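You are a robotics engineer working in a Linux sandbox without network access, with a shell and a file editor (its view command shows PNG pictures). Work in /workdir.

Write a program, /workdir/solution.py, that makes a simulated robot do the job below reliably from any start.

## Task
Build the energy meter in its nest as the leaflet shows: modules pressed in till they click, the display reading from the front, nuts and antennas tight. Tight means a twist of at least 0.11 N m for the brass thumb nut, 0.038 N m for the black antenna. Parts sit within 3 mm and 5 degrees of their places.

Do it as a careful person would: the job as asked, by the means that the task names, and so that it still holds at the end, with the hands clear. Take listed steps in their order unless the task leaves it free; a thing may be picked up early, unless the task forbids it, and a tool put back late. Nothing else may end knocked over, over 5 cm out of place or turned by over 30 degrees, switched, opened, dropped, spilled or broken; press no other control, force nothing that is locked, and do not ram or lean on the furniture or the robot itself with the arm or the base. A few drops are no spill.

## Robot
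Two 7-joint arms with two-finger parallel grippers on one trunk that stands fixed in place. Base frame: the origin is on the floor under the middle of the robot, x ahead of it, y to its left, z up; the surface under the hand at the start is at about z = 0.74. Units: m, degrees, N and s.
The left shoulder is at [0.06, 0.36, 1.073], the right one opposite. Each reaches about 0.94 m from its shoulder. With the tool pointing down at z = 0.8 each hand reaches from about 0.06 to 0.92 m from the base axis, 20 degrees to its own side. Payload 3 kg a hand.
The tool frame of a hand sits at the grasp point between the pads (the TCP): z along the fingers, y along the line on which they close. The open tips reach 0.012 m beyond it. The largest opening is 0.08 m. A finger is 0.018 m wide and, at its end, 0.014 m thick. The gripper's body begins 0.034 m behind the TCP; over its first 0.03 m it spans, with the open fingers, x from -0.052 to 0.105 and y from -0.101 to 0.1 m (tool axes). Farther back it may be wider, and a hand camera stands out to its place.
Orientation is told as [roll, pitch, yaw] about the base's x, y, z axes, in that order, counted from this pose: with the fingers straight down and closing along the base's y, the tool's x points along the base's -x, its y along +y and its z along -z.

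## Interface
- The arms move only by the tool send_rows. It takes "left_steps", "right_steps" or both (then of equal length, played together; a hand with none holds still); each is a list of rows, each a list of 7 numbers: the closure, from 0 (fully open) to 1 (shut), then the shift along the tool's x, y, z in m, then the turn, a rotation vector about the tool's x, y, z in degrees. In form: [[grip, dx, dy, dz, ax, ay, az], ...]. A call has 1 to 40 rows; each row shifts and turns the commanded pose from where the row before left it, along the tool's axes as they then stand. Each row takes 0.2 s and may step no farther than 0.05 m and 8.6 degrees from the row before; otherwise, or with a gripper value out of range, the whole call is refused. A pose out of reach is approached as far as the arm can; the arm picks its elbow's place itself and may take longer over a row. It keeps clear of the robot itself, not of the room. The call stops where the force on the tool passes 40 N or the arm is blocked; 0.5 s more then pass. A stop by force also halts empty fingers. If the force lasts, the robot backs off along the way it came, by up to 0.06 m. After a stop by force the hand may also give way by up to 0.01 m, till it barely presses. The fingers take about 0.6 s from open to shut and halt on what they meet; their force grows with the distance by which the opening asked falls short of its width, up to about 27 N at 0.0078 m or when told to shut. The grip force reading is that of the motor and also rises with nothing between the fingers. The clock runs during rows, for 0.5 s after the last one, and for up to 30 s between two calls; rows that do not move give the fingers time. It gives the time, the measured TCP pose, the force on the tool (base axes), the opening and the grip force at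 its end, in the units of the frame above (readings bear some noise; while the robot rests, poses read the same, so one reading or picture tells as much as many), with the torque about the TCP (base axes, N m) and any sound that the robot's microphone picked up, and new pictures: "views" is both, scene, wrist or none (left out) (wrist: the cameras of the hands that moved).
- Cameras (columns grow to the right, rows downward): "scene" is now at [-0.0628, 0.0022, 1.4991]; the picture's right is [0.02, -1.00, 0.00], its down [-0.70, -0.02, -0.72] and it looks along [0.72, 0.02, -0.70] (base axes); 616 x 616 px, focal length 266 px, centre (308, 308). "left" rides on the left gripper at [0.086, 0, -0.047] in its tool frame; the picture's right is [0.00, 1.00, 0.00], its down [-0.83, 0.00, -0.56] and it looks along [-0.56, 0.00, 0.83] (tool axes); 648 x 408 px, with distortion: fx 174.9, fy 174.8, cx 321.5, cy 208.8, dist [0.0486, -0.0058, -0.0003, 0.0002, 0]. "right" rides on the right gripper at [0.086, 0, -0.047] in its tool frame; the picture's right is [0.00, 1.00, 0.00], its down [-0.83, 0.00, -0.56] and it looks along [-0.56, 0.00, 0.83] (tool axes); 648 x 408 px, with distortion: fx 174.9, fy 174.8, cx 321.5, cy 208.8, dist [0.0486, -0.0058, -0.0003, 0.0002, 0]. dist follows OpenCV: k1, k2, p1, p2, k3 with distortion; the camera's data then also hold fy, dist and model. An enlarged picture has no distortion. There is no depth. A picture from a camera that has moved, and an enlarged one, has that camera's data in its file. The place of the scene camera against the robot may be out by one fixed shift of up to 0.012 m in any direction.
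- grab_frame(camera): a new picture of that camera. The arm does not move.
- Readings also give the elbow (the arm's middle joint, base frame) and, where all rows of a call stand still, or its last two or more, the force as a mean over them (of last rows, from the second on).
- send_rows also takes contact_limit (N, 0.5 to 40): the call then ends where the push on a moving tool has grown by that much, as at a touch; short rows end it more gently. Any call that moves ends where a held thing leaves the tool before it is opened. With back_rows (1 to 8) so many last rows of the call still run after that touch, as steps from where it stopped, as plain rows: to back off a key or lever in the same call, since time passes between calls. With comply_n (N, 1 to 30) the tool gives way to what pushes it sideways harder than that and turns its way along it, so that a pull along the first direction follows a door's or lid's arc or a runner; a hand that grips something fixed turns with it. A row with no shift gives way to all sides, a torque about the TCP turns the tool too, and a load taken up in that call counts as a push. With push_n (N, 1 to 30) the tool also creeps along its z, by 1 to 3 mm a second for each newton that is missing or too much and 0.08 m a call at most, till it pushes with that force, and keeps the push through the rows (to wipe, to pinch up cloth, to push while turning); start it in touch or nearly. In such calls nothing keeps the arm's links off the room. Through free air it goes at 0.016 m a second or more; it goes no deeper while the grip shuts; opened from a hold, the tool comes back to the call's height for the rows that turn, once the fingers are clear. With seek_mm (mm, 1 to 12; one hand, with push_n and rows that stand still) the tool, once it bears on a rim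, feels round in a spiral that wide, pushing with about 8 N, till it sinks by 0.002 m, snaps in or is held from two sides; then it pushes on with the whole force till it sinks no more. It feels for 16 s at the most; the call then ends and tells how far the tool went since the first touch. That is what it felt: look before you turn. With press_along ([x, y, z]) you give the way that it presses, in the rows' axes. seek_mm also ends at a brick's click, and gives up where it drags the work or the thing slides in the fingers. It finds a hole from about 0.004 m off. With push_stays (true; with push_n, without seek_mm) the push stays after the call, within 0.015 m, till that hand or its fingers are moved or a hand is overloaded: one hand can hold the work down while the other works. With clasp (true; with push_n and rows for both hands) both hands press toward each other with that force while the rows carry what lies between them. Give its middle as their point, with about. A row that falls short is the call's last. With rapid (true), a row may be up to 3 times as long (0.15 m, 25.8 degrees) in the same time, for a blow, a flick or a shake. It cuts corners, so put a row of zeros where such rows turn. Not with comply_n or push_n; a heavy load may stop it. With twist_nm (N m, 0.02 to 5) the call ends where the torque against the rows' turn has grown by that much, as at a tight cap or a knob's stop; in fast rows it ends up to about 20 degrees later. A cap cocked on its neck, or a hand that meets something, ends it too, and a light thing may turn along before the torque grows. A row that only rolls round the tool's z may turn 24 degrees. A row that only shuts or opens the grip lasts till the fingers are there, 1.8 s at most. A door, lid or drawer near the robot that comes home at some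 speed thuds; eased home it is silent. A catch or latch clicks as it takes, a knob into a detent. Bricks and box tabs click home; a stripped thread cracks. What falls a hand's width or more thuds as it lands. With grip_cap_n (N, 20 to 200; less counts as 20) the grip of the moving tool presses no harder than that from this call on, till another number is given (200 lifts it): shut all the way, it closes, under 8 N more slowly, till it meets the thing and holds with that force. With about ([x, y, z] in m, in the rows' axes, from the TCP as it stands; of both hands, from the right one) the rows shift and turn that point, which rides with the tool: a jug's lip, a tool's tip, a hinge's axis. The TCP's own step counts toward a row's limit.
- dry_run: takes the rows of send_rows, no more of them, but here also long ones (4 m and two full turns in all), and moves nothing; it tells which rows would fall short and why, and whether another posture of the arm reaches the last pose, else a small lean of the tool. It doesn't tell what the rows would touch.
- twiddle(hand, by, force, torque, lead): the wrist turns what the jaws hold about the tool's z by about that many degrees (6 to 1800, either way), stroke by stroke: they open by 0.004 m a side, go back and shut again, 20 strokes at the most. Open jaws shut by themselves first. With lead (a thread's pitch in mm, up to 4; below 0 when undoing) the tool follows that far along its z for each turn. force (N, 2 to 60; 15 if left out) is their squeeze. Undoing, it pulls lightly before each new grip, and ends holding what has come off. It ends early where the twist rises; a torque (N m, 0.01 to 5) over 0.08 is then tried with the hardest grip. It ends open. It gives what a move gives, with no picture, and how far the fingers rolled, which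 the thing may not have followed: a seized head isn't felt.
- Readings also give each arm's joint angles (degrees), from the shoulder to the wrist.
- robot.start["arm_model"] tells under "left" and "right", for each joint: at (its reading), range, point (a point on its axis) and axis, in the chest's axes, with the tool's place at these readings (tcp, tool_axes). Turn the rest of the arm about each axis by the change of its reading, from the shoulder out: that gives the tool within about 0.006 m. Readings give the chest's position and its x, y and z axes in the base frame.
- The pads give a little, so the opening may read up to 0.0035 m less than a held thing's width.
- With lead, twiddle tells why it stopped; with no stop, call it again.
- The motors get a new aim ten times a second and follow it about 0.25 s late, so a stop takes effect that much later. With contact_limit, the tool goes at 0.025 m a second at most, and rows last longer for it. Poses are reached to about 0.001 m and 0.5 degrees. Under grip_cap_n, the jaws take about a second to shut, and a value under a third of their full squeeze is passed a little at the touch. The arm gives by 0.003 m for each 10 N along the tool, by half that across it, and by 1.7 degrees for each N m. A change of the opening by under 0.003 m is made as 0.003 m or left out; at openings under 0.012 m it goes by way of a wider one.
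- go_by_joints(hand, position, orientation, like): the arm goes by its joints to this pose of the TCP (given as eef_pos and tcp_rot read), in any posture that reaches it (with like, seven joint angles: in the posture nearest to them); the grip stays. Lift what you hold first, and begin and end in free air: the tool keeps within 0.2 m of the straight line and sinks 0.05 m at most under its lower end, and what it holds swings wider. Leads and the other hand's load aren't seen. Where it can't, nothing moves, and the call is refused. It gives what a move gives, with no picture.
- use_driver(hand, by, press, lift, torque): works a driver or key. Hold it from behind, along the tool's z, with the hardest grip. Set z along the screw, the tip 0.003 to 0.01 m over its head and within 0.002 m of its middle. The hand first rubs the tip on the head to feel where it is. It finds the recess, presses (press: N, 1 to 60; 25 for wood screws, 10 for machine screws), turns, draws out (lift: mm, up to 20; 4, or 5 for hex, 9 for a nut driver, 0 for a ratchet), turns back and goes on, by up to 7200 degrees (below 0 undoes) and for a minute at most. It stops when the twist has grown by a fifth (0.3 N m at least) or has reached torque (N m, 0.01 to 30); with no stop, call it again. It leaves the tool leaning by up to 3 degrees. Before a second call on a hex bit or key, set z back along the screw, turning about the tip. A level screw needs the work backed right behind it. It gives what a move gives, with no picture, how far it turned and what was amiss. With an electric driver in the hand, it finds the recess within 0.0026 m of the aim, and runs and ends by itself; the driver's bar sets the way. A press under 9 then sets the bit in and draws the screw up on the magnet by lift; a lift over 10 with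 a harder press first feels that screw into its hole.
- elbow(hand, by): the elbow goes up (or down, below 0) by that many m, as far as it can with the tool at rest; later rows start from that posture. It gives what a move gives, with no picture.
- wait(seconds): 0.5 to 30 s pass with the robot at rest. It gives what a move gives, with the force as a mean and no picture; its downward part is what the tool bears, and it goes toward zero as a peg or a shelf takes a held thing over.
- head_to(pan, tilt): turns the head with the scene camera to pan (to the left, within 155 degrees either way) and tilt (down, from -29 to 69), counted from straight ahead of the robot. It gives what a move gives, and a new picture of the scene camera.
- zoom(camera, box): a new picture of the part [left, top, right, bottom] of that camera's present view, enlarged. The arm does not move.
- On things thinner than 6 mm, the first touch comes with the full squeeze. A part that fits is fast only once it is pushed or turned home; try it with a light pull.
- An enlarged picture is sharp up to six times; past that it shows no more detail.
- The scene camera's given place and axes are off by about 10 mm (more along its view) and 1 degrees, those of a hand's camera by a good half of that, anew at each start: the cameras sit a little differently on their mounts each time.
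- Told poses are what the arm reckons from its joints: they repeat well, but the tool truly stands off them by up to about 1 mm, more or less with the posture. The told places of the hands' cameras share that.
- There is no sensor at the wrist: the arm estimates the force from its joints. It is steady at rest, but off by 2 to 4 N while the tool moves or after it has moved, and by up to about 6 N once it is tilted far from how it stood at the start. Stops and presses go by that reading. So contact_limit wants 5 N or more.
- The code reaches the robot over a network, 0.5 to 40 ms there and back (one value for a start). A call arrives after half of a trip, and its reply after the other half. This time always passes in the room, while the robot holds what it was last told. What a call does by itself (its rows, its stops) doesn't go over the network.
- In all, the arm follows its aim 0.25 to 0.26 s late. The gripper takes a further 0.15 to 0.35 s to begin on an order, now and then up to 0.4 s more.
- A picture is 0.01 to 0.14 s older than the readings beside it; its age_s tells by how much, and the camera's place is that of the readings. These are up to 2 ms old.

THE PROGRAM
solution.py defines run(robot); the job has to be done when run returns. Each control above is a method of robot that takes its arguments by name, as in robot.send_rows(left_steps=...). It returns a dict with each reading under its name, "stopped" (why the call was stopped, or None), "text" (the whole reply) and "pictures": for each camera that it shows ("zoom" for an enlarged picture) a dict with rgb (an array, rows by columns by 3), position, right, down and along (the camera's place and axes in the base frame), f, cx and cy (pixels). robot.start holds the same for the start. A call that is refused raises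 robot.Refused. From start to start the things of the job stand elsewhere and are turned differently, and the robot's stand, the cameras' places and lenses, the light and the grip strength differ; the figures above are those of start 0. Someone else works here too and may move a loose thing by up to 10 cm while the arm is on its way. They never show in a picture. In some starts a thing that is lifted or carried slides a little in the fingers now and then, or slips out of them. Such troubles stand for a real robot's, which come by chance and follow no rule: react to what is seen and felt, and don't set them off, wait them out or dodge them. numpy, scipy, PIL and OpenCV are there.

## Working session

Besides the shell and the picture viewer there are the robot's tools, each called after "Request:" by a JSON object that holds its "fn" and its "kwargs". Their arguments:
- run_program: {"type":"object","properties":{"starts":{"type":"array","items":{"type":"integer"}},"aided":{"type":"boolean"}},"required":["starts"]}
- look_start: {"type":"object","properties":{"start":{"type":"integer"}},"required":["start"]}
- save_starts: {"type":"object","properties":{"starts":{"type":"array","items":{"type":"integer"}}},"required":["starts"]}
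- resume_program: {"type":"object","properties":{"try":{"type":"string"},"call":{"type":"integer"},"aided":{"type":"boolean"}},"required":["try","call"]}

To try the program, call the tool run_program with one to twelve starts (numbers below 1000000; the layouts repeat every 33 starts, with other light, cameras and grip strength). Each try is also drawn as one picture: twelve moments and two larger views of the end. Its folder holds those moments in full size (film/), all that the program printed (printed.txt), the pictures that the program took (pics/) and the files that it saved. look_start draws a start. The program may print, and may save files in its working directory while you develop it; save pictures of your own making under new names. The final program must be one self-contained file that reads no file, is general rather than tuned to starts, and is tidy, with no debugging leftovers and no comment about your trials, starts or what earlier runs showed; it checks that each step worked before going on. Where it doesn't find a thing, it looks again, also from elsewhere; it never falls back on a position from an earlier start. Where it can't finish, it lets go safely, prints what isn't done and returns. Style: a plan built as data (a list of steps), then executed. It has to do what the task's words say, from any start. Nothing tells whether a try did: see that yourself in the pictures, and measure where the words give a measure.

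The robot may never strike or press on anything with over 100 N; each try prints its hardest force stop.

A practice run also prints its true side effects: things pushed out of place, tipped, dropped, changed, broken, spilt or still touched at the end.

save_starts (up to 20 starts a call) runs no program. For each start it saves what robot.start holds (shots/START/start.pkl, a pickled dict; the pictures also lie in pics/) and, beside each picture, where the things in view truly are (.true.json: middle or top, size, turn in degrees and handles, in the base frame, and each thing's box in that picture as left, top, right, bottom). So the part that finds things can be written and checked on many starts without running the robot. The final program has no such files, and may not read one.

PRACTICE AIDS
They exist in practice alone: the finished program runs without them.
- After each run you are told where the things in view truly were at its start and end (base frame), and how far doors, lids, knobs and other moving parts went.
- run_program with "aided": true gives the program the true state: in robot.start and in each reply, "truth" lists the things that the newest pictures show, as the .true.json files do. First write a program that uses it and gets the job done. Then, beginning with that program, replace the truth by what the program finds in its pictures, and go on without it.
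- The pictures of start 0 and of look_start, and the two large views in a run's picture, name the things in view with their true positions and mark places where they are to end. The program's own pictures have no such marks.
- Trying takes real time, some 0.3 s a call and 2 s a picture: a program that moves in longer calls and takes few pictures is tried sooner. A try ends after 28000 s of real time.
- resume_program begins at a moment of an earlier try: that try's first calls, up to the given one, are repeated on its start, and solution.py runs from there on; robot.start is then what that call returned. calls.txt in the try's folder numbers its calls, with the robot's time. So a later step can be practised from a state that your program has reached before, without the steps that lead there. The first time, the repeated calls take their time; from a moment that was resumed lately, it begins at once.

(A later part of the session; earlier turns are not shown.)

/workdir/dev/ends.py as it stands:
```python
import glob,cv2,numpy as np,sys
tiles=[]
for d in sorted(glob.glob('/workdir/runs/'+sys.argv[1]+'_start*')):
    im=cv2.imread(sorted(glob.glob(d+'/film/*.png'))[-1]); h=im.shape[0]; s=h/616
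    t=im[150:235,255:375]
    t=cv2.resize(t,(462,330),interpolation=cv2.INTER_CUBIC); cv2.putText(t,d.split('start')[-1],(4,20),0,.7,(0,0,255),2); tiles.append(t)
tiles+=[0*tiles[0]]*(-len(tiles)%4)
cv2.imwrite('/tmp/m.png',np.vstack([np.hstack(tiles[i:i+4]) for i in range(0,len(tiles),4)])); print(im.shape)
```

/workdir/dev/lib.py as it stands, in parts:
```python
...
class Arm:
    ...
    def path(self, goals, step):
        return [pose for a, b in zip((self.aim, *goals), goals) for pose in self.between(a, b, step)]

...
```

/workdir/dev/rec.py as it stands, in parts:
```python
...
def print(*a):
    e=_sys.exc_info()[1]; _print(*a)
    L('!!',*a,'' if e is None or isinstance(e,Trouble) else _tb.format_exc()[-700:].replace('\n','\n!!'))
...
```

Request:
{"fn": "run_program", "kwargs": {"starts": [9900,9902,9904,9908,9914,9915,9919,9920,9925,9928,9931,9932]}}

```text
start 9900: the program ran to its end; ended at 2471 s after 1093 calls; force stops 0; side effects: none; picture: runs/034_start9900/film.png
truly, at the start (base frame, m): green power board middle [0.735, 0.22, 0.765], turned -90.0 degrees; purple logic board middle [0.599, 0.212, 0.76], turned 33.0 degrees; white meter cover middle [0.505, 0.0, 0.753], turned 59.0 degrees; cream spacer middle [0.473, -0.211, 0.752], turned -94.0 degrees; cream spacer middle [0.835, -0.285, 0.752], turned 55.0 degrees; cream spacer middle [0.674, -0.352, 0.76], turned -150.0 degrees; cream spacer middle [0.714, -0.331, 0.76], turned -146.0 degrees; black supply module middle [0.747, -0.175, 0.756], turned -90.0 degrees; blue transformer middle [0.781, 0.034, 0.755], turned 16.0 degrees; blue transformer middle [0.545, -0.375, 0.749], turned -119.0 degrees; blue transformer middle [0.635, -0.286, 0.755], turned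 115.0 degrees; display module middle [0.674, -0.176, 0.754], turned -54.0 degrees; brown radio module middle [0.68, -0.265, 0.754], turned -90.0 degrees; brass thumb nut middle [0.56, -0.165, 0.754], turned -90.0 degrees; brass thumb nut middle [0.56, -0.217, 0.754], turned -90.0 degrees; brass thumb nut middle [0.56, -0.269, 0.754], turned -90.0 degrees
truly, at the end (base frame, m): green power board middle [0.644, -0.011, 0.77], turned -90.0 degrees; purple logic board middle [0.645, -0.009, 0.794], turned -90.0 degrees; white meter cover middle [0.644, 0.005, 0.798], turned -90.0 degrees; cream spacer middle [0.666, 0.07, 0.775], turned 13.0 degrees; cream spacer middle [0.666, -0.06, 0.775], turned 114.0 degrees; cream spacer middle [0.624, -0.06, 0.775], turned 154.0 degrees; cream spacer middle [0.623, 0.07, 0.775], turned -109.0 degrees; black supply module middle [0.644, 0.043, 0.772], turned -90.0 degrees; blue transformer middle [0.644, 0.011, 0.773], turned -91.0 degrees; blue transformer middle [0.644, -0.037, 0.773], turned -90.0 degrees; blue transformer middle [0.644, -0.013, 0.773], turned -90.0 degrees; display module middle [0.645, 0.039, 0.796], turned -90.0 degrees; brown radio module middle [0.645, -0.031, 0.796], turned -90.0 degrees; brass thumb nut middle [0.665, 0.07, 0.813], turned -165.0 degrees; brass thumb nut middle [0.623, 0.07, 0.813], turned 36.0 degrees; brass thumb nut middle [0.665, -0.06, 0.813], turned -165.0 degrees
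press supply module: the supply module is not where it was seen
lay cover: the left arm was stopped: stopped in row 14 (left hand): the held thing left the tool; the commanded pose is now the measured one
The meter is built.

start 9902: the program ran to its end; ended at 2535 s after 1149 calls; force stops 1, the hardest at 40 N; side effects: none; picture: runs/034_start9902/film.png
truly, at the start (base frame, m): green power board middle [0.785, 0.22, 0.765], turned -90.0 degrees; purple logic board middle [0.604, 0.245, 0.754], turned -32.0 degrees; white meter cover middle [0.544, 0.042, 0.753], turned 46.0 degrees; cream spacer middle [0.429, -0.257, 0.752], turned 32.0 degrees; cream spacer middle [0.716, -0.301, 0.76], turned -115.0 degrees; cream spacer middle [0.654, -0.176, 0.76], turned 89.0 degrees; cream spacer middle [0.862, -0.291, 0.752], turned 100.0 degrees; black supply module middle [0.797, -0.175, 0.756], turned -90.0 degrees; blue transformer middle [0.65, -0.308, 0.755], turned -56.0 degrees; blue transformer middle [0.622, -0.375, 0.747], turned -49.0 degrees; blue transformer middle [0.684, -0.353, 0.755], turned -96.0 degrees; display module middle [0.73, -0.195, 0.754], turned -90.0 degrees; brown radio module middle [0.747, -0.257, 0.754], turned 115.0 degrees; brass thumb nut middle [0.61, -0.165, 0.754], turned -90.0 degrees; brass thumb nut middle [0.61, -0.217, 0.754], turned -90.0 degrees; brass thumb nut middle [0.61, -0.269, 0.754], turned -90.0 degrees
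truly, at the end (base frame, m): green power board middle [0.695, -0.01, 0.77], turned -90.0 degrees; purple logic board middle [0.695, -0.01, 0.794], turned -90.0 degrees; white meter cover middle [0.695, 0.006, 0.798], turned -90.0 degrees; cream spacer middle [0.674, -0.06, 0.775], turned 120.0 degrees; cream spacer middle [0.674, 0.069, 0.775], turned -84.0 degrees; cream spacer middle [0.716, 0.07, 0.776], turned 86.0 degrees; cream spacer middle [0.716, -0.06, 0.776], turned 38.0 degrees; black supply module middle [0.695, 0.044, 0.772], turned -90.0 degrees; blue transformer middle [0.695, 0.012, 0.773], turned 90.0 degrees; blue transformer middle [0.695, -0.036, 0.773], turned -91.0 degrees; blue transformer middle [0.695, -0.012, 0.773], turned 90.0 degrees; display module middle [0.695, 0.038, 0.796], turned -90.0 degrees; brown radio module middle [0.695, -0.032, 0.796], turned -90.0 degrees; brass thumb nut middle [0.716, 0.07, 0.813], turned 156.0 degrees; brass thumb nut middle [0.674, 0.07, 0.813], turned 174.0 degrees; brass thumb nut middle [0.715, -0.06, 0.813], turned 68.0 degrees
lay power board: the power board has turned in the fingers
press transformer: the right arm was stopped: stopped in row 5 (right hand): the held thing left the tool; the commanded pose is now the measured one
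press radio module: the antenna does not get behind the part
press radio module: the radio module is not where it was seen
The meter is built.

start 9904: the program ran to its end; ended at 2261 s after 961 calls; force stops 0; side effects: none; picture: runs/034_start9904/film.png
truly, at the start (base frame, m): green power board middle [0.604, 0.259, 0.762], turned -2.0 degrees; purple logic board middle [0.583, 0.338, 0.76], turned 1.0 degrees; white meter cover middle [0.47, 0.156, 0.753], turned -172.0 degrees; cream spacer middle [0.626, -0.25, 0.76], turned -156.0 degrees; cream spacer middle [0.806, -0.098, 0.752], turned -169.0 degrees; cream spacer middle [0.838, -0.164, 0.752], turned -152.0 degrees; cream spacer middle [0.816, -0.213, 0.752], turned -63.0 degrees; black supply module middle [0.726, -0.084, 0.756], turned 176.0 degrees; blue transformer middle [0.734, -0.233, 0.755], turned -107.0 degrees; blue transformer middle [0.612, -0.089, 0.755], turned 61.0 degrees; blue transformer middle [0.877, -0.163, 0.747], turned -9.0 degrees; display module middle [0.68, -0.095, 0.754], turned -90.0 degrees; brown radio module middle [0.68, -0.165, 0.754], turned -90.0 degrees; brass thumb nut middle [0.56, -0.065, 0.754], turned -90.0 degrees; brass thumb nut middle [0.56, -0.117, 0.754], turned -90.0 degrees; brass thumb nut middle [0.56, -0.169, 0.754], turned -90.0 degrees
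truly, at the end (base frame, m): green power board middle [0.645, 0.089, 0.77], turned -90.0 degrees; purple logic board middle [0.644, 0.089, 0.794], turned -90.0 degrees; white meter cover middle [0.644, 0.105, 0.798], turned -90.0 degrees; cream spacer middle [0.666, 0.04, 0.775], turned 143.0 degrees; cream spacer middle [0.665, 0.169, 0.775], turned 70.0 degrees; cream spacer middle [0.623, 0.17, 0.775], turned 105.0 degrees; cream spacer middle [0.623, 0.039, 0.775], turned 115.0 degrees; black supply module middle [0.645, 0.143, 0.772], turned -89.0 degrees; blue transformer middle [0.645, 0.087, 0.773], turned 90.0 degrees; blue transformer middle [0.645, 0.111, 0.773], turned 90.0 degrees; blue transformer middle [0.645, 0.063, 0.773], turned 90.0 degrees; display module middle [0.643, 0.137, 0.796], turned -90.0 degrees; brown radio module middle [0.644, 0.067, 0.796], turned -90.0 degrees; brass thumb nut middle [0.665, 0.17, 0.813], turned 118.0 degrees; brass thumb nut middle [0.623, 0.17, 0.813], turned 90.0 degrees; brass thumb nut middle [0.665, 0.04, 0.813], turned 131.0 degrees
The meter is built.

start 9908: the program ran to its end; ended at 2394 s after 1060 calls; force stops 0; side effects: none; picture: runs/034_start9908/film.png
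truly, at the start (base frame, m): green power board middle [0.735, 0.27, 0.765], turned -90.0 degrees; purple logic board middle [0.642, 0.33, 0.761], turned 93.0 degrees; white meter cover middle [0.555, 0.068, 0.757], turned -90.0 degrees; cream spacer middle [0.692, -0.277, 0.76], turned -169.0 degrees; cream spacer middle [0.631, -0.328, 0.752], turned 49.0 degrees; cream spacer middle [0.779, -0.271, 0.76], turned 65.0 degrees; cream spacer middle [0.769, -0.322, 0.746], turned 179.0 degrees; black supply module middle [0.747, -0.125, 0.756], turned -90.0 degrees; blue transformer middle [0.597, -0.248, 0.755], turned 126.0 degrees; blue transformer middle [0.45, -0.277, 0.747], turned 75.0 degrees; blue transformer middle [0.806, -0.087, 0.749], turned -31.0 degrees; display module middle [0.68, -0.145, 0.754], turned -90.0 degrees; brown radio module middle [0.68, -0.215, 0.754], turned -90.0 degrees; brass thumb nut middle [0.568, -0.097, 0.754], turned 128.0 degrees; brass thumb nut middle [0.56, -0.167, 0.754], turned -90.0 degrees; brass thumb nut middle [0.56, -0.219, 0.754], turned -90.0 degrees
truly, at the end (base frame, m): green power board middle [0.644, 0.039, 0.77], turned -90.0 degrees; purple logic board middle [0.644, 0.039, 0.794], turned -90.0 degrees; white meter cover middle [0.644, 0.055, 0.798], turned -90.0 degrees; cream spacer middle [0.665, 0.12, 0.775], turned -46.0 degrees; cream spacer middle [0.665, -0.01, 0.775], turned 48.0 degrees; cream spacer middle [0.623, 0.12, 0.775], turned 94.0 degrees; cream spacer middle [0.623, -0.011, 0.775], turned -112.0 degrees; black supply module middle [0.644, 0.093, 0.772], turned -90.0 degrees; blue transformer middle [0.644, 0.037, 0.773], turned 91.0 degrees; blue transformer middle [0.644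, 0.013, 0.773], turned -90.0 degrees; blue transformer middle [0.644, 0.061, 0.773], turned -90.0 degrees; display module middle [0.644, 0.087, 0.796], turned -90.0 degrees; brown radio module middle [0.644, 0.017, 0.796], turned -90.0 degrees; brass thumb nut middle [0.665, 0.12, 0.813], turned 116.0 degrees; brass thumb nut middle [0.623, 0.119, 0.813], turned -53.0 degrees; brass thumb nut middle [0.665, -0.01, 0.813], turned 160.0 degrees
The meter is built.

start 9914: the program ran to its end; ended at 2505 s after 1110 calls; force stops 0; side effects: none; picture: runs/034_start9914/film.png
truly, at the start (base frame, m): green power board middle [0.736, 0.371, 0.763], turned -128.0 degrees; purple logic board middle [0.567, 0.074, 0.753], turned 95.0 degrees; white meter cover middle [0.435, 0.189, 0.749], turned 147.0 degrees; cream spacer middle [0.532, -0.118, 0.752], turned -42.0 degrees; cream spacer middle [0.711, -0.22, 0.76], turned 48.0 degrees; cream spacer middle [0.641, -0.278, 0.752], turned -87.0 degrees; cream spacer middle [0.783, -0.144, 0.76], turned -71.0 degrees; black supply module middle [0.797, -0.075, 0.756], turned -90.0 degrees; blue transformer middle [0.852, 0.034, 0.747], turned -59.0 degrees; blue transformer middle [0.813, -0.11, 0.755], turned 153.0 degrees; blue transformer middle [0.799, -0.032, 0.755], turned 93.0 degrees; display module middle [0.712, -0.08, 0.754], turned -2.0 degrees; brown radio module middle [0.716, -0.161, 0.754], turned 85.0 degrees; brass thumb nut middle [0.61, -0.065, 0.754], turned -90.0 degrees; brass thumb nut middle [0.61, -0.117, 0.754], turned -90.0 degrees; brass thumb nut middle [0.61, -0.169, 0.754], turned -90.0 degrees
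truly, at the end (base frame, m): green power board middle [0.694, 0.089, 0.77], turned -90.0 degrees; purple logic board middle [0.693, 0.089, 0.794], turned -90.0 degrees; white meter cover middle [0.694, 0.105, 0.798], turned -90.0 degrees; cream spacer middle [0.673, 0.17, 0.775], turned -40.0 degrees; cream spacer middle [0.714, 0.039, 0.776], turned -147.0 degrees; cream spacer middle [0.672, 0.039, 0.775], turned -149.0 degrees; cream spacer middle [0.716, 0.17, 0.776], turned -86.0 degrees; black supply module middle [0.694, 0.143, 0.772], turned -90.0 degrees; blue transformer middle [0.694, 0.111, 0.773], turned 90.0 degrees; blue transformer middle [0.694, 0.063, 0.773], turned 90.0 degrees; blue transformer middle [0.694, 0.087, 0.773], turned -90.0 degrees; display module middle [0.693, 0.137, 0.796], turned -90.0 degrees; brown radio module middle [0.693, 0.067, 0.796], turned -91.0 degrees; brass thumb nut middle [0.715, 0.169, 0.813], turned 153.0 degrees; brass thumb nut middle [0.673, 0.17, 0.813], turned 153.0 degrees; brass thumb nut middle [0.715, 0.039, 0.813], turned 132.0 degrees
press transformer: the transformer has been moved
press transformer: the fingers do not get down to the transformer
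press transformer: the transformer is not where it was seen
The meter is built.

start 9915: the program ran to its end; ended at 2562 s after 1189 calls; force stops 1, the hardest at 40 N; side effects: none; picture: runs/034_start9915/film.png
truly, at the start (base frame, m): green power board middle [0.785, 0.22, 0.765], turned -90.0 degrees; purple logic board middle [0.648, 0.249, 0.761], turned 19.0 degrees; white meter cover middle [0.498, 0.05, 0.749], turned 97.0 degrees; cream spacer middle [0.813, -0.344, 0.76], turned 178.0 degrees; cream spacer middle [0.82, -0.071, 0.76], turned -131.0 degrees; cream spacer middle [0.49, -0.328, 0.752], turned -88.0 degrees; cream spacer middle [0.744, -0.372, 0.752], turned -48.0 degrees; black supply module middle [0.797, -0.175, 0.756], turned -90.0 degrees; blue transformer middle [0.733, -0.322, 0.755], turned 28.0 degrees; blue transformer middle [0.494, -0.213, 0.747], turned 150.0 degrees; blue transformer middle [0.871, -0.279, 0.747], turned -28.0 degrees; display module middle [0.713, -0.176, 0.754], turned 75.0 degrees; brown radio module middle [0.73, -0.265, 0.754], turned -90.0 degrees; brass thumb nut middle [0.61, -0.165, 0.754], turned -90.0 degrees; brass thumb nut middle [0.61, -0.217, 0.754], turned -90.0 degrees; brass thumb nut middle [0.61, -0.269, 0.754], turned -90.0 degrees
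truly, at the end (base frame, m): green power board middle [0.695, -0.011, 0.77], turned -90.0 degrees; purple logic board middle [0.695, -0.01, 0.794], turned -90.0 degrees; white meter cover middle [0.695, 0.004, 0.798], turned -90.0 degrees; cream spacer middle [0.674, 0.069, 0.775], turned -21.0 degrees; cream spacer middle [0.716, 0.069, 0.775], turned 16.0 degrees; cream spacer middle [0.674, -0.06, 0.775], turned -141.0 degrees; cream spacer middle [0.716, -0.06, 0.776], turned -110.0 degrees; black supply module middle [0.695, 0.043, 0.772], turned -90.0 degrees; blue transformer middle [0.695, -0.013, 0.773], turned -90.0 degrees; blue transformer middle [0.695, 0.011, 0.773], turned 90.0 degrees; blue transformer middle [0.695, -0.037, 0.773], turned 90.0 degrees; display module middle [0.695, 0.038, 0.796], turned -90.0 degrees; brown radio module middle [0.695, -0.032, 0.796], turned -90.0 degrees; brass thumb nut middle [0.715, 0.07, 0.813], turned 153.0 degrees; brass thumb nut middle [0.673, 0.07, 0.813], turned -154.0 degrees; brass thumb nut middle [0.715, -0.06, 0.813], turned 59.0 degrees
press transformer: the right arm was stopped: stopped in row 10 (right hand): the held thing left the tool; the commanded pose is now the measured one
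lay spacer: the spacer is not where it was seen
lay spacer: the right arm was stopped: stopped in row 5 (right hand): the held thing left the tool; the commanded pose is now the measured one
screw thumb nut: the right arm was stopped: stopped in row 4 (right hand): the held thing left the tool; the commanded pose is now the measured one
The meter is built.

start 9919: the program ran to its end; ended at 2547 s after 1137 calls; force stops 0; side effects: none; picture: runs/034_start9919/film.png
truly, at the start (base frame, m): green power board middle [0.735, 0.22, 0.765], turned -90.0 degrees; purple logic board middle [0.647, 0.22, 0.763], turned -90.0 degrees; white meter cover middle [0.542, 0.245, 0.757], turned -104.0 degrees; cream spacer middle [0.76, -0.14, 0.76], turned -27.0 degrees; cream spacer middle [0.739, -0.25, 0.76], turned 116.0 degrees; cream spacer middle [0.864, -0.233, 0.752], turned 177.0 degrees; cream spacer middle [0.773, -0.223, 0.76], turned -54.0 degrees; black supply module middle [0.747, -0.175, 0.756], turned -90.0 degrees; blue transformer middle [0.495, -0.19, 0.747], turned -148.0 degrees; blue transformer middle [0.791, -0.306, 0.753], turned 0.0 degrees; blue transformer middle [0.621, -0.379, 0.747], turned -168.0 degrees; display module middle [0.68, -0.195, 0.754], turned -90.0 degrees; brown radio module middle [0.68, -0.265, 0.754], turned -90.0 degrees; brass thumb nut middle [0.574, -0.152, 0.754], turned 178.0 degrees; brass thumb nut middle [0.56, -0.217, 0.754], turned -90.0 degrees; brass thumb nut middle [0.56, -0.269, 0.754], turned -90.0 degrees
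truly, at the end (base frame, m): green power board middle [0.644, -0.01, 0.77], turned -90.0 degrees; purple logic board middle [0.645, -0.01, 0.794], turned -91.0 degrees; white meter cover middle [0.645, 0.005, 0.798], turned -91.0 degrees; cream spacer middle [0.666, 0.07, 0.775], turned 30.0 degrees; cream spacer middle [0.666, -0.059, 0.775], turned 57.0 degrees; cream spacer middle [0.624, -0.059, 0.775], turned -167.0 degrees; cream spacer middle [0.625, 0.071, 0.775], turned -173.0 degrees; black supply module middle [0.644, 0.044, 0.772], turned -91.0 degrees; blue transformer middle [0.644, 0.012, 0.773], turned -90.0 degrees; blue transformer middle [0.644, -0.012, 0.773], turned -90.0 degrees; blue transformer middle [0.644, -0.036, 0.773], turned 90.0 degrees; display module middle [0.645, 0.038, 0.796], turned -90.0 degrees; brown radio module middle [0.644, -0.032, 0.796], turned -90.0 degrees; brass thumb nut middle [0.666, 0.07, 0.813], turned -21.0 degrees; brass thumb nut middle [0.624, 0.07, 0.813], turned 132.0 degrees; brass thumb nut middle [0.666, -0.06, 0.813], turned 157.0 degrees
press transformer: the transformer has been moved
press transformer: the fingers missed the transformer
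press transformer: the right arm was stopped: stopped in row 12 (right hand): the held thing left the tool; the commanded pose is now the measured one
The meter is built.

start 9920: the program ran to its end; ended at 2619 s after 1152 calls; force stops 0; side effects: none; picture: runs/034_start9920/film.png
truly, at the start (base frame, m): green power board middle [0.735, 0.27, 0.765], turned -90.0 degrees; purple logic board middle [0.521, 0.312, 0.754], turned 33.0 degrees; white meter cover middle [0.467, 0.112, 0.749], turned 113.0 degrees; cream spacer middle [0.478, -0.135, 0.752], turned 68.0 degrees; cream spacer middle [0.489, -0.166, 0.752], turned 26.0 degrees; cream spacer middle [0.782, 0.027, 0.76], turned 70.0 degrees; cream spacer middle [0.656, -0.264, 0.76], turned 112.0 degrees; black supply module middle [0.747, -0.125, 0.756], turned -90.0 degrees; blue transformer middle [0.912, -0.275, 0.747], turned -37.0 degrees; blue transformer middle [0.803, -0.216, 0.747], turned -101.0 degrees; blue transformer middle [0.802, -0.11, 0.747], turned 8.0 degrees; display module middle [0.68, -0.145, 0.754], turned -90.0 degrees; brown radio module middle [0.662, -0.203, 0.754], turned 1.0 degrees; brass thumb nut middle [0.56, -0.115, 0.754], turned -90.0 degrees; brass thumb nut middle [0.579, -0.148, 0.754], turned 75.0 degrees; brass thumb nut middle [0.56, -0.219, 0.754], turned -90.0 degrees
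truly, at the end (base frame, m): green power board middle [0.643, 0.039, 0.77], turned -90.0 degrees; purple logic board middle [0.644, 0.039, 0.794], turned -90.0 degrees; white meter cover middle [0.644, 0.055, 0.798], turned -90.0 degrees; cream spacer middle [0.623, 0.12, 0.775], turned -157.0 degrees; cream spacer middle [0.665, 0.12, 0.775], turned -82.0 degrees; cream spacer middle [0.623, -0.011, 0.775], turned -81.0 degrees; black supply module middle [0.643, 0.093, 0.772], turned -90.0 degrees; blue transformer middle [0.643, 0.013, 0.773], turned 90.0 degrees; blue transformer middle [0.643, 0.037, 0.773], turned 90.0 degrees; blue transformer middle [0.643, 0.061, 0.773], turned 90.0 degrees; display module middle [0.644, 0.087, 0.796], turned -90.0 degrees; brown radio module middle [0.644, 0.017, 0.796], turned -90.0 degrees; brass thumb nut middle [0.665, 0.12, 0.813], turned -142.0 degrees; brass thumb nut middle [0.623, 0.119, 0.813], turned 68.0 degrees; brass thumb nut middle [0.665, -0.01, 0.813], turned 86.0 degrees; brass thumb nut middle [0.623, -0.011, 0.813], turned -77.0 degrees
press transformer: the fingers do not get down to the transformer
press transformer: no hand gets at the transformer where it was
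lay spacer: the spacer is not where it was seen
lay logic board: the logic board has turned in the fingers
The meter is built.

start 9925: the program ran to its end; ended at 2614 s after 1171 calls; force stops 1, the hardest at 40 N; side effects: none; picture: runs/034_start9925/film.png
truly, at the start (base frame, m): green power board middle [0.735, 0.37, 0.765], turned -90.0 degrees; purple logic board middle [0.46, 0.336, 0.751], turned -15.0 degrees; white meter cover middle [0.495, 0.118, 0.753], turned 82.0 degrees; cream spacer middle [0.775, 0.203, 0.76], turned 11.0 degrees; cream spacer middle [0.911, -0.106, 0.752], turned 129.0 degrees; cream spacer middle [0.356, -0.121, 0.752], turned -128.0 degrees; cream spacer middle [0.749, 0.01, 0.76], turned 139.0 degrees; black supply module middle [0.758, -0.042, 0.756], turned 176.0 degrees; blue transformer middle [0.667, -0.174, 0.755], turned 146.0 degrees; blue transformer middle [0.799, 0.171, 0.751], turned 0.0 degrees; blue transformer middle [0.52, -0.196, 0.753], turned -180.0 degrees; display module middle [0.697, -0.037, 0.754], turned 127.0 degrees; brown radio module middle [0.697, -0.111, 0.754], turned -130.0 degrees; brass thumb nut middle [0.56, -0.015, 0.754], turned -90.0 degrees; brass thumb nut middle [0.568, -0.061, 0.754], turned 52.0 degrees; brass thumb nut middle [0.56, -0.119, 0.754], turned -90.0 degrees
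truly, at the end (base frame, m): green power board middle [0.644, 0.139, 0.77], turned -90.0 degrees; purple logic board middle [0.645, 0.14, 0.794], turned -90.0 degrees; white meter cover middle [0.645, 0.155, 0.798], turned -90.0 degrees; cream spacer middle [0.665, 0.22, 0.776], turned -96.0 degrees; cream spacer middle [0.624, 0.09, 0.775], turned -113.0 degrees; cream spacer middle [0.624, 0.22, 0.775], turned 31.0 degrees; black supply module middle [0.644, 0.193, 0.772], turned -90.0 degrees; blue transformer middle [0.644, 0.137, 0.773], turned -90.0 degrees; blue transformer middle [0.644, 0.161, 0.773], turned 90.0 degrees; blue transformer middle [0.644, 0.113, 0.773], turned -90.0 degrees; display module middle [0.645, 0.188, 0.796], turned -90.0 degrees; brown radio module middle [0.645, 0.118, 0.796], turned -90.0 degrees; brass thumb nut middle [0.665, 0.22, 0.813], turned 156.0 degrees; brass thumb nut middle [0.623, 0.22, 0.813], turned -85.0 degrees; brass thumb nut middle [0.665, 0.09, 0.813], turned -94.0 degrees; brass thumb nut middle [0.623, 0.09, 0.813], turned -106.0 degrees
press transformer: the transformer has been moved
lay spacer: the antenna does not get behind the part
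lay spacer: no hand gets at the spacer where it was
The meter is built.

start 9928: the program ran to its end; ended at 2590 s after 1127 calls; force stops 0; side effects: none; picture: runs/034_start9928/film.png
truly, at the start (base frame, m): green power board middle [0.735, 0.32, 0.765], turned -90.0 degrees; purple logic board middle [0.647, 0.32, 0.763], turned -90.0 degrees; white meter cover middle [0.4, 0.374, 0.749], turned -123.0 degrees; cream spacer middle [0.795, 0.07, 0.752], turned 161.0 degrees; cream spacer middle [0.366, -0.179, 0.752], turned -125.0 degrees; cream spacer middle [0.716, -0.117, 0.76], turned 18.0 degrees; cream spacer middle [0.484, -0.275, 0.752], turned 172.0 degrees; black supply module middle [0.747, -0.075, 0.756], turned -90.0 degrees; blue transformer middle [0.784, -0.129, 0.755], turned -16.0 degrees; blue transformer middle [0.474, -0.109, 0.747], turned 44.0 degrees; blue transformer middle [0.679, -0.275, 0.747], turned 8.0 degrees; display module middle [0.68, -0.095, 0.754], turned -90.0 degrees; brown radio module middle [0.68, -0.165, 0.754], turned -90.0 degrees; brass thumb nut middle [0.563, -0.049, 0.754], turned 90.0 degrees; brass thumb nut middle [0.56, -0.117, 0.754], turned -90.0 degrees; brass thumb nut middle [0.56, -0.169, 0.754], turned -90.0 degrees
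truly, at the end (base frame, m): green power board middle [0.645, 0.089, 0.77], turned -90.0 degrees; purple logic board middle [0.644, 0.09, 0.794], turned -90.0 degrees; white meter cover middle [0.645, 0.104, 0.798], turned -90.0 degrees; cream spacer middle [0.665, 0.17, 0.775], turned 101.0 degrees; cream spacer middle [0.666, 0.039, 0.775], turned 24.0 degrees; cream spacer middle [0.623, 0.17, 0.775], turned -177.0 degrees; cream spacer middle [0.623, 0.04, 0.775], turned -53.0 degrees; black supply module middle [0.645, 0.143, 0.772], turned -90.0 degrees; blue transformer middle [0.645, 0.111, 0.773], turned -90.0 degrees; blue transformer middle [0.645, 0.087, 0.773], turned -90.0 degrees; blue transformer middle [0.645, 0.063, 0.773], turned 90.0 degrees; display module middle [0.644, 0.138, 0.796], turned -90.0 degrees; brown radio module middle [0.644, 0.068, 0.796], turned -89.0 degrees; brass thumb nut middle [0.665, 0.17, 0.813], turned 60.0 degrees; brass thumb nut middle [0.623, 0.17, 0.813], turned -93.0 degrees; brass thumb nut middle [0.665, 0.04, 0.813], turned -140.0 degrees
lay spacer: the spacer is not where it was seen
The meter is built.

start 9931: the program ran to its end; ended at 2715 s after 1297 calls; force stops 0; side effects: none; picture: runs/034_start9931/film.png
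truly, at the start (base frame, m): green power board middle [0.784, 0.267, 0.765], turned 170.0 degrees; purple logic board middle [0.541, -0.038, 0.752], turned 1.0 degrees; white meter cover middle [0.533, 0.097, 0.753], turned 28.0 degrees; cream spacer middle [0.882, -0.25, 0.752], turned 129.0 degrees; cream spacer middle [0.688, -0.328, 0.76], turned -156.0 degrees; cream spacer middle [0.849, -0.093, 0.752], turned -84.0 degrees; cream spacer middle [0.847, -0.3, 0.746], turned -90.0 degrees; black supply module middle [0.797, -0.175, 0.756], turned -90.0 degrees; blue transformer middle [0.56, -0.171, 0.747], turned -8.0 degrees; blue transformer middle [0.922, -0.253, 0.747], turned -169.0 degrees; blue transformer middle [0.795, -0.087, 0.755], turned 112.0 degrees; display module middle [0.73, -0.195, 0.754], turned -90.0 degrees; brown radio module middle [0.73, -0.265, 0.754], turned -90.0 degrees; brass thumb nut middle [0.601, -0.148, 0.754], turned -54.0 degrees; brass thumb nut middle [0.61, -0.217, 0.754], turned -90.0 degrees; brass thumb nut middle [0.61, -0.269, 0.754], turned -90.0 degrees
truly, at the end (base frame, m): green power board middle [0.695, -0.01, 0.77], turned -90.0 degrees; purple logic board middle [0.695, -0.01, 0.794], turned -90.0 degrees; white meter cover middle [0.695, 0.006, 0.798], turned -90.0 degrees; cream spacer middle [0.673, -0.06, 0.775], turned 12.0 degrees; cream spacer middle [0.674, 0.07, 0.775], turned -120.0 degrees; cream spacer middle [0.716, 0.07, 0.775], turned 67.0 degrees; cream spacer middle [0.715, -0.06, 0.775], turned 156.0 degrees; black supply module middle [0.695, 0.044, 0.772], turned -90.0 degrees; blue transformer middle [0.695, -0.036, 0.773], turned -90.0 degrees; blue transformer middle [0.695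, -0.012, 0.773], turned -90.0 degrees; blue transformer middle [0.695, 0.012, 0.773], turned -91.0 degrees; display module middle [0.695, 0.038, 0.796], turned -90.0 degrees; brown radio module middle [0.694, -0.032, 0.796], turned -90.0 degrees; brass thumb nut middle [0.716, 0.07, 0.813], turned -55.0 degrees; brass thumb nut middle [0.674, 0.071, 0.813], turned -16.0 degrees; brass thumb nut middle [0.715, -0.06, 0.813], turned 90.0 degrees
press transformer: the spacer is not where it was seen
The meter is built.

start 9932: the program ran to its end; ended at 2739 s after 1256 calls; force stops 0; side effects: none; picture: runs/034_start9932/film.png
truly, at the start (base frame, m): green power board middle [0.46, 0.238, 0.753], turned -43.0 degrees; purple logic board middle [0.49, 0.006, 0.752], turned -124.0 degrees; white meter cover middle [0.645, 0.259, 0.757], turned 105.0 degrees; cream spacer middle [0.65, -0.324, 0.76], turned 166.0 degrees; cream spacer middle [0.807, -0.114, 0.752], turned -55.0 degrees; cream spacer middle [0.679, -0.378, 0.752], turned 143.0 degrees; cream spacer middle [0.714, -0.259, 0.76], turned 59.0 degrees; black supply module middle [0.725, -0.18, 0.756], turned 143.0 degrees; blue transformer middle [0.74, 0.083, 0.755], turned 180.0 degrees; blue transformer middle [0.643, -0.219, 0.755], turned 118.0 degrees; blue transformer middle [0.61, -0.368, 0.751], turned -93.0 degrees; display module middle [0.68, -0.195, 0.754], turned -90.0 degrees; brown radio module middle [0.664, -0.273, 0.754], turned 89.0 degrees; brass thumb nut middle [0.56, -0.165, 0.754], turned -90.0 degrees; brass thumb nut middle [0.569, -0.21, 0.754], turned -155.0 degrees; brass thumb nut middle [0.56, -0.269, 0.754], turned -90.0 degrees
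truly, at the end (base frame, m): green power board middle [0.645, -0.011, 0.77], turned -90.0 degrees; purple logic board middle [0.644, -0.011, 0.794], turned -90.0 degrees; white meter cover middle [0.644, 0.005, 0.798], turned -90.0 degrees; cream spacer middle [0.665, -0.061, 0.775], turned -17.0 degrees; cream spacer middle [0.666, 0.07, 0.775], turned -128.0 degrees; cream spacer middle [0.624, -0.061, 0.775], turned 102.0 degrees; cream spacer middle [0.623, 0.07, 0.775], turned -20.0 degrees; black supply module middle [0.645, 0.043, 0.772], turned -90.0 degrees; blue transformer middle [0.645, 0.011, 0.773], turned -89.0 degrees; blue transformer middle [0.645, -0.013, 0.773], turned -90.0 degrees; blue transformer middle [0.645, -0.037, 0.773], turned -90.0 degrees; display module middle [0.644, 0.037, 0.796], turned -90.0 degrees; brown radio module middle [0.644, -0.033, 0.796], turned -90.0 degrees; brass thumb nut middle [0.665, 0.07, 0.813], turned -172.0 degrees; brass thumb nut middle [0.623, 0.07, 0.813], turned 5.0 degrees; brass thumb nut middle [0.665, -0.06, 0.813], turned -36.0 degrees
screw thumb nut: the right arm was stopped: stopped in row 6 (right hand): the held thing left the tool; the commanded pose is now the measured one
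screw thumb nut: the right arm was stopped: stopped in row 4 (right hand): the held thing left the tool; the commanded pose is now the measured one
The meter is built.
```

```bash
cd /workdir; timeout 100 python3 dev/ends.py 034; ls -la /tmp/m.png solution.py; ls -d runs/034_*
```

```text
(400, 640, 3)
-rw-r--r-- 1 agent agent 1753395 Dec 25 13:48 /tmp/m.png
-rw-r--r-- 1 agent agent  112483 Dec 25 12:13 solution.py
runs/034_start9900
runs/034_start9902
runs/034_start9904
runs/034_start9908
runs/034_start9914
runs/034_start9915
runs/034_start9919
runs/034_start9920
runs/034_start9925
runs/034_start9928
runs/034_start9931
runs/034_start9932
```

View /tmp/m.png

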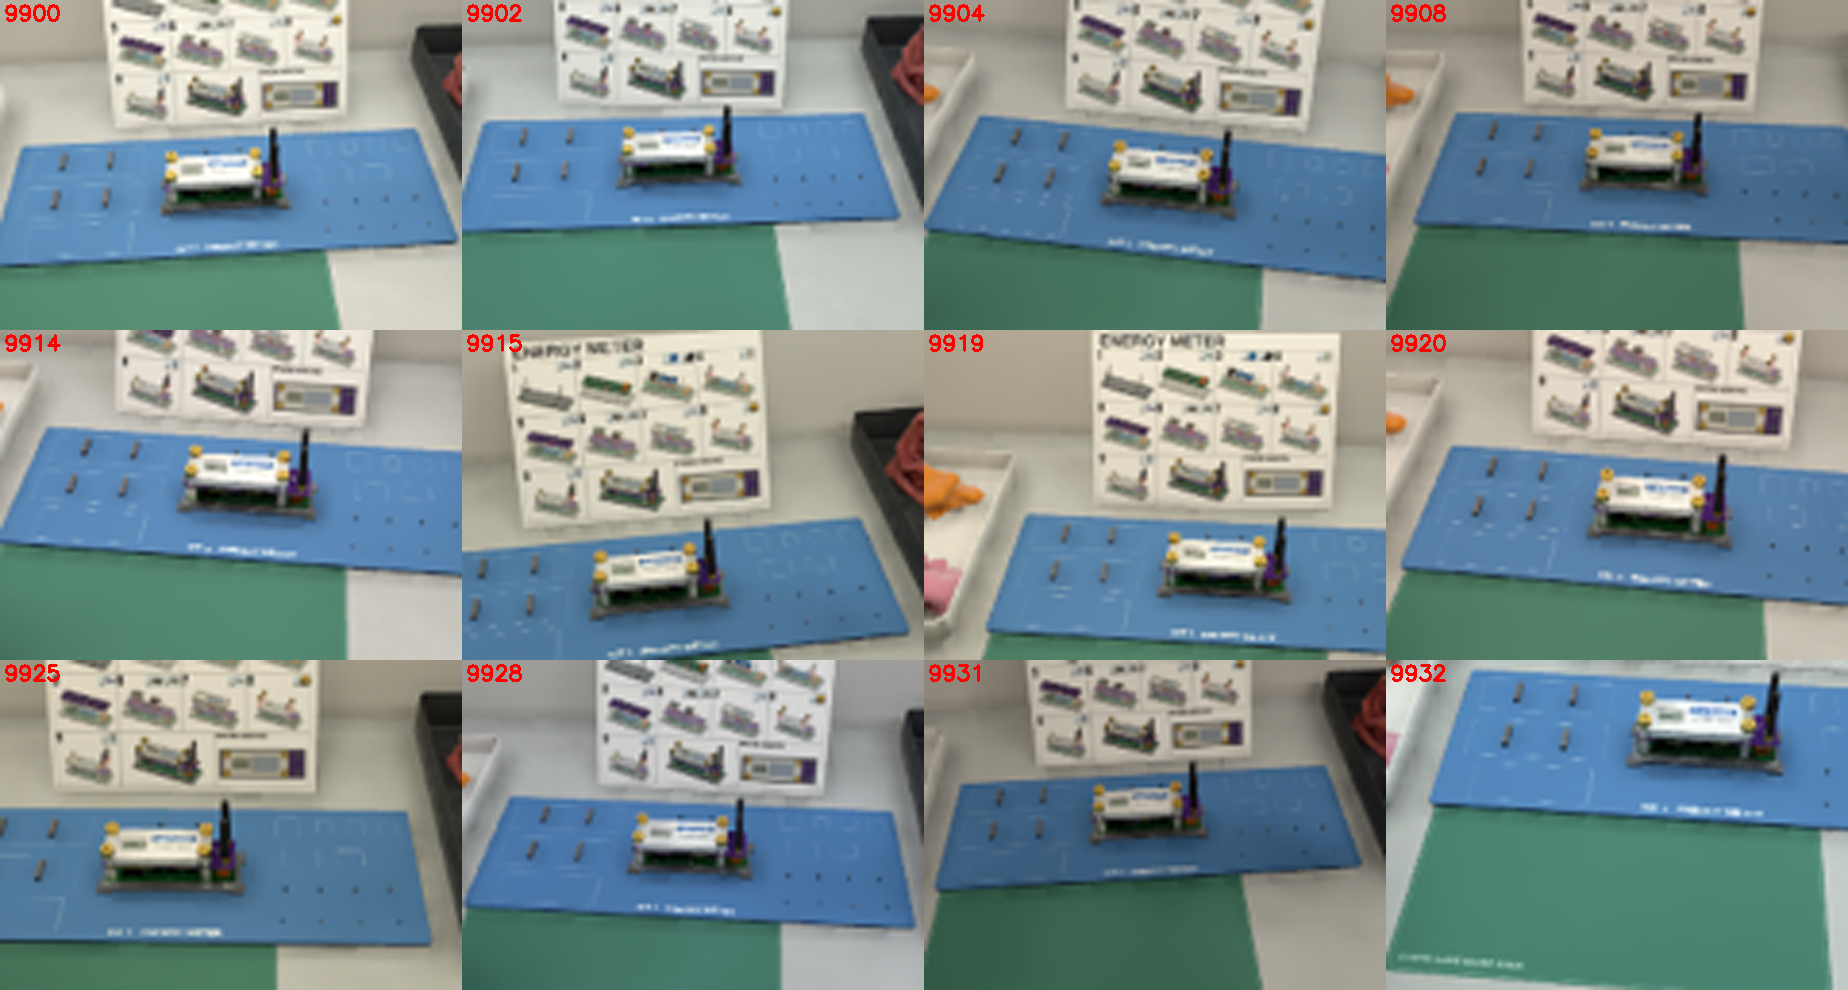

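```bash
cd /workdir; ls runs/034_start9902; for s in 9900 9902 9904 9908 9914 9915 9919 9920 9925 9928 9931 9932; do echo "== $s"; cat runs/034_start$s/printed.txt | cut -c1-170 | head -30; done; grep -n -i -E "open\(|pickle|truth|imwrite|np\.save|np\.load" solution.py | head
```

```text
calls.txt
film
film.png
pics
printed.txt
solution.py
== 9900
press supply module: the supply module is not where it was seen
lay cover: the left arm was stopped: stopped in row 14 (left hand): the held thing left the tool; the commanded pose is now the measured one
The meter is built.
== 9902
lay power board: the power board has turned in the fingers
press transformer: the right arm was stopped: stopped in row 5 (right hand): the held thing left the tool; the commanded pose is now the measured one
press radio module: the antenna does not get behind the part
press radio module: the radio module is not where it was seen
The meter is built.
== 9904
The meter is built.
== 9908
The meter is built.
== 9914
press transformer: the transformer has been moved
press transformer: the fingers do not get down to the transformer
press transformer: the transformer is not where it was seen
The meter is built.
== 9915
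press transformer: the right arm was stopped: stopped in row 10 (right hand): the held thing left the tool; the commanded pose is now the measured one
lay spacer: the spacer is not where it was seen
lay spacer: the right arm was stopped: stopped in row 5 (right hand): the held thing left the tool; the commanded pose is now the measured one
screw thumb nut: the right arm was stopped: stopped in row 4 (right hand): the held thing left the tool; the commanded pose is now the measured one
The meter is built.
== 9919
press transformer: the transformer has been moved
press transformer: the fingers missed the transformer
press transformer: the right arm was stopped: stopped in row 12 (right hand): the held thing left the tool; the commanded pose is now the measured one
The meter is built.
== 9920
press transformer: the fingers do not get down to the transformer
press transformer: no hand gets at the transformer where it was
lay spacer: the spacer is not where it was seen
lay logic board: the logic board has turned in the fingers
The meter is built.
== 9925
press transformer: the transformer has been moved
lay spacer: the antenna does not get behind the part
lay spacer: no hand gets at the spacer where it was
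The meter is built.
== 9928
lay spacer: the spacer is not where it was seen
The meter is built.
== 9931
press transformer: the spacer is not where it was seen
The meter is built.
== 9932
screw thumb nut: the right arm was stopped: stopped in row 6 (right hand): the held thing left the tool; the commanded pose is now the measured one
screw thumb nut: the right arm was stopped: stopped in row 4 (right hand): the held thing left the tool; the commanded pose is now the measured one
The meter is built.
```

```bash
cd /workdir; for s in 9900 9902 9904 9908 9914 9915 9919 9920 9925 9928 9931 9932; do cmp solution.py runs/034_start$s/solution.py && echo same $s; done; ls runs/034_start9915/film; python3 -c "
from PIL import Image
import glob
for f in sorted(glob.glob('runs/034_start9915/film/*.png'))+['runs/034_start9915/film.png']: print(f, Image.open(f).size)
"
```

```text
same 9900
same 9902
same 9904
same 9908
same 9914
same 9915
same 9919
same 9920
same 9925
same 9928
same 9931
same 9932
00_0s.png
01_46s.png
02_126s.png
03_231s.png
04_360s.png
05_552s.png
06_818s.png
07_1006s.png
08_1238s.png
09_1702s.png
10_2121s.png
11_2562s.png
runs/034_start9915/film/00_0s.png (640, 400)
runs/034_start9915/film/01_46s.png (640, 400)
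runs/034_start9915/film/02_126s.png (640, 400)
runs/034_start9915/film/03_231s.png (640, 400)
runs/034_start9915/film/04_360s.png (640, 400)
runs/034_start9915/film/05_552s.png (640, 400)
runs/034_start9915/film/06_818s.png (640, 400)
runs/034_start9915/film/07_1006s.png (640, 400)
runs/034_start9915/film/08_1238s.png (640, 400)
runs/034_start9915/film/09_1702s.png (640, 400)
runs/034_start9915/film/10_2121s.png (640, 400)
runs/034_start9915/film/11_2562s.png (640, 400)
runs/034_start9915/film.png (1280, 1000)
```

View /workdir/runs/034_start9915/film.png

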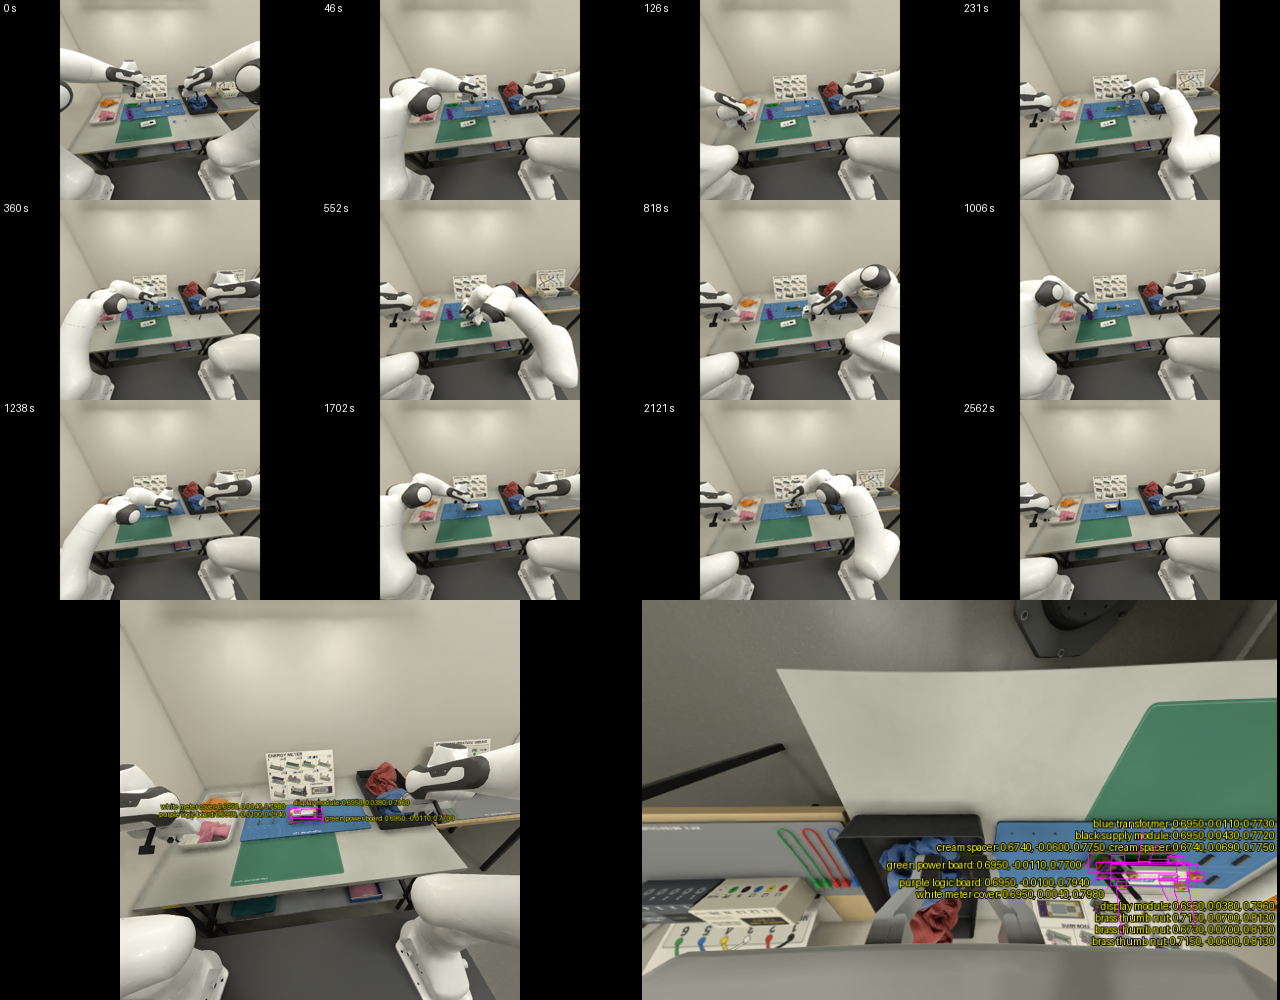

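```bash
cd /workdir; ls runs/034_start9915/pics | grep png | tail -8; tail -12 runs/034_start9915/calls.txt | cut -c1-200; python3 - <<'E'
import glob,os
from PIL import Image, ImageDraw
runs=sorted(glob.glob('runs/034_start*'))
W,H=460,330
M=Image.new('RGB',(W*4,H*3))
for i,r in enumerate(runs):
    fs=sorted(glob.glob(r+'/pics/*.png'),key=lambda f:int(os.path.basename(f).split('_')[0]))
    im=Image.open(fs[-1]).convert('RGB'); im.thumbnail((W,H))
    ImageDraw.Draw(im).text((3,3),r[-4:]+' '+os.path.basename(fs[-1]),fill=(255,0,0))
    M.paste(im,((i%4)*W,(i//4)*H))
M.save('/tmp/last.png')
E
```

```text
934_zoom.png
940_zoom.png
944_zoom.png
952_zoom.png
963_zoom.png
964_zoom.png
986_zoom.png
994_zoom.png
1178 2409.2 s send_rows
1179 2426.3 s send_rows
1180 2427.6 s send_rows
1181 2428.6 s wait
1182 2494.9 s twiddle
1183 2495.6 s send_rows
1184 2545.8 s twiddle
1185 2546.6 s send_rows
1186 2557.8 s twiddle
1187 2559.1 s send_rows
1188 2559.1 s dry_run
1189 2562.4 s send_rows
```

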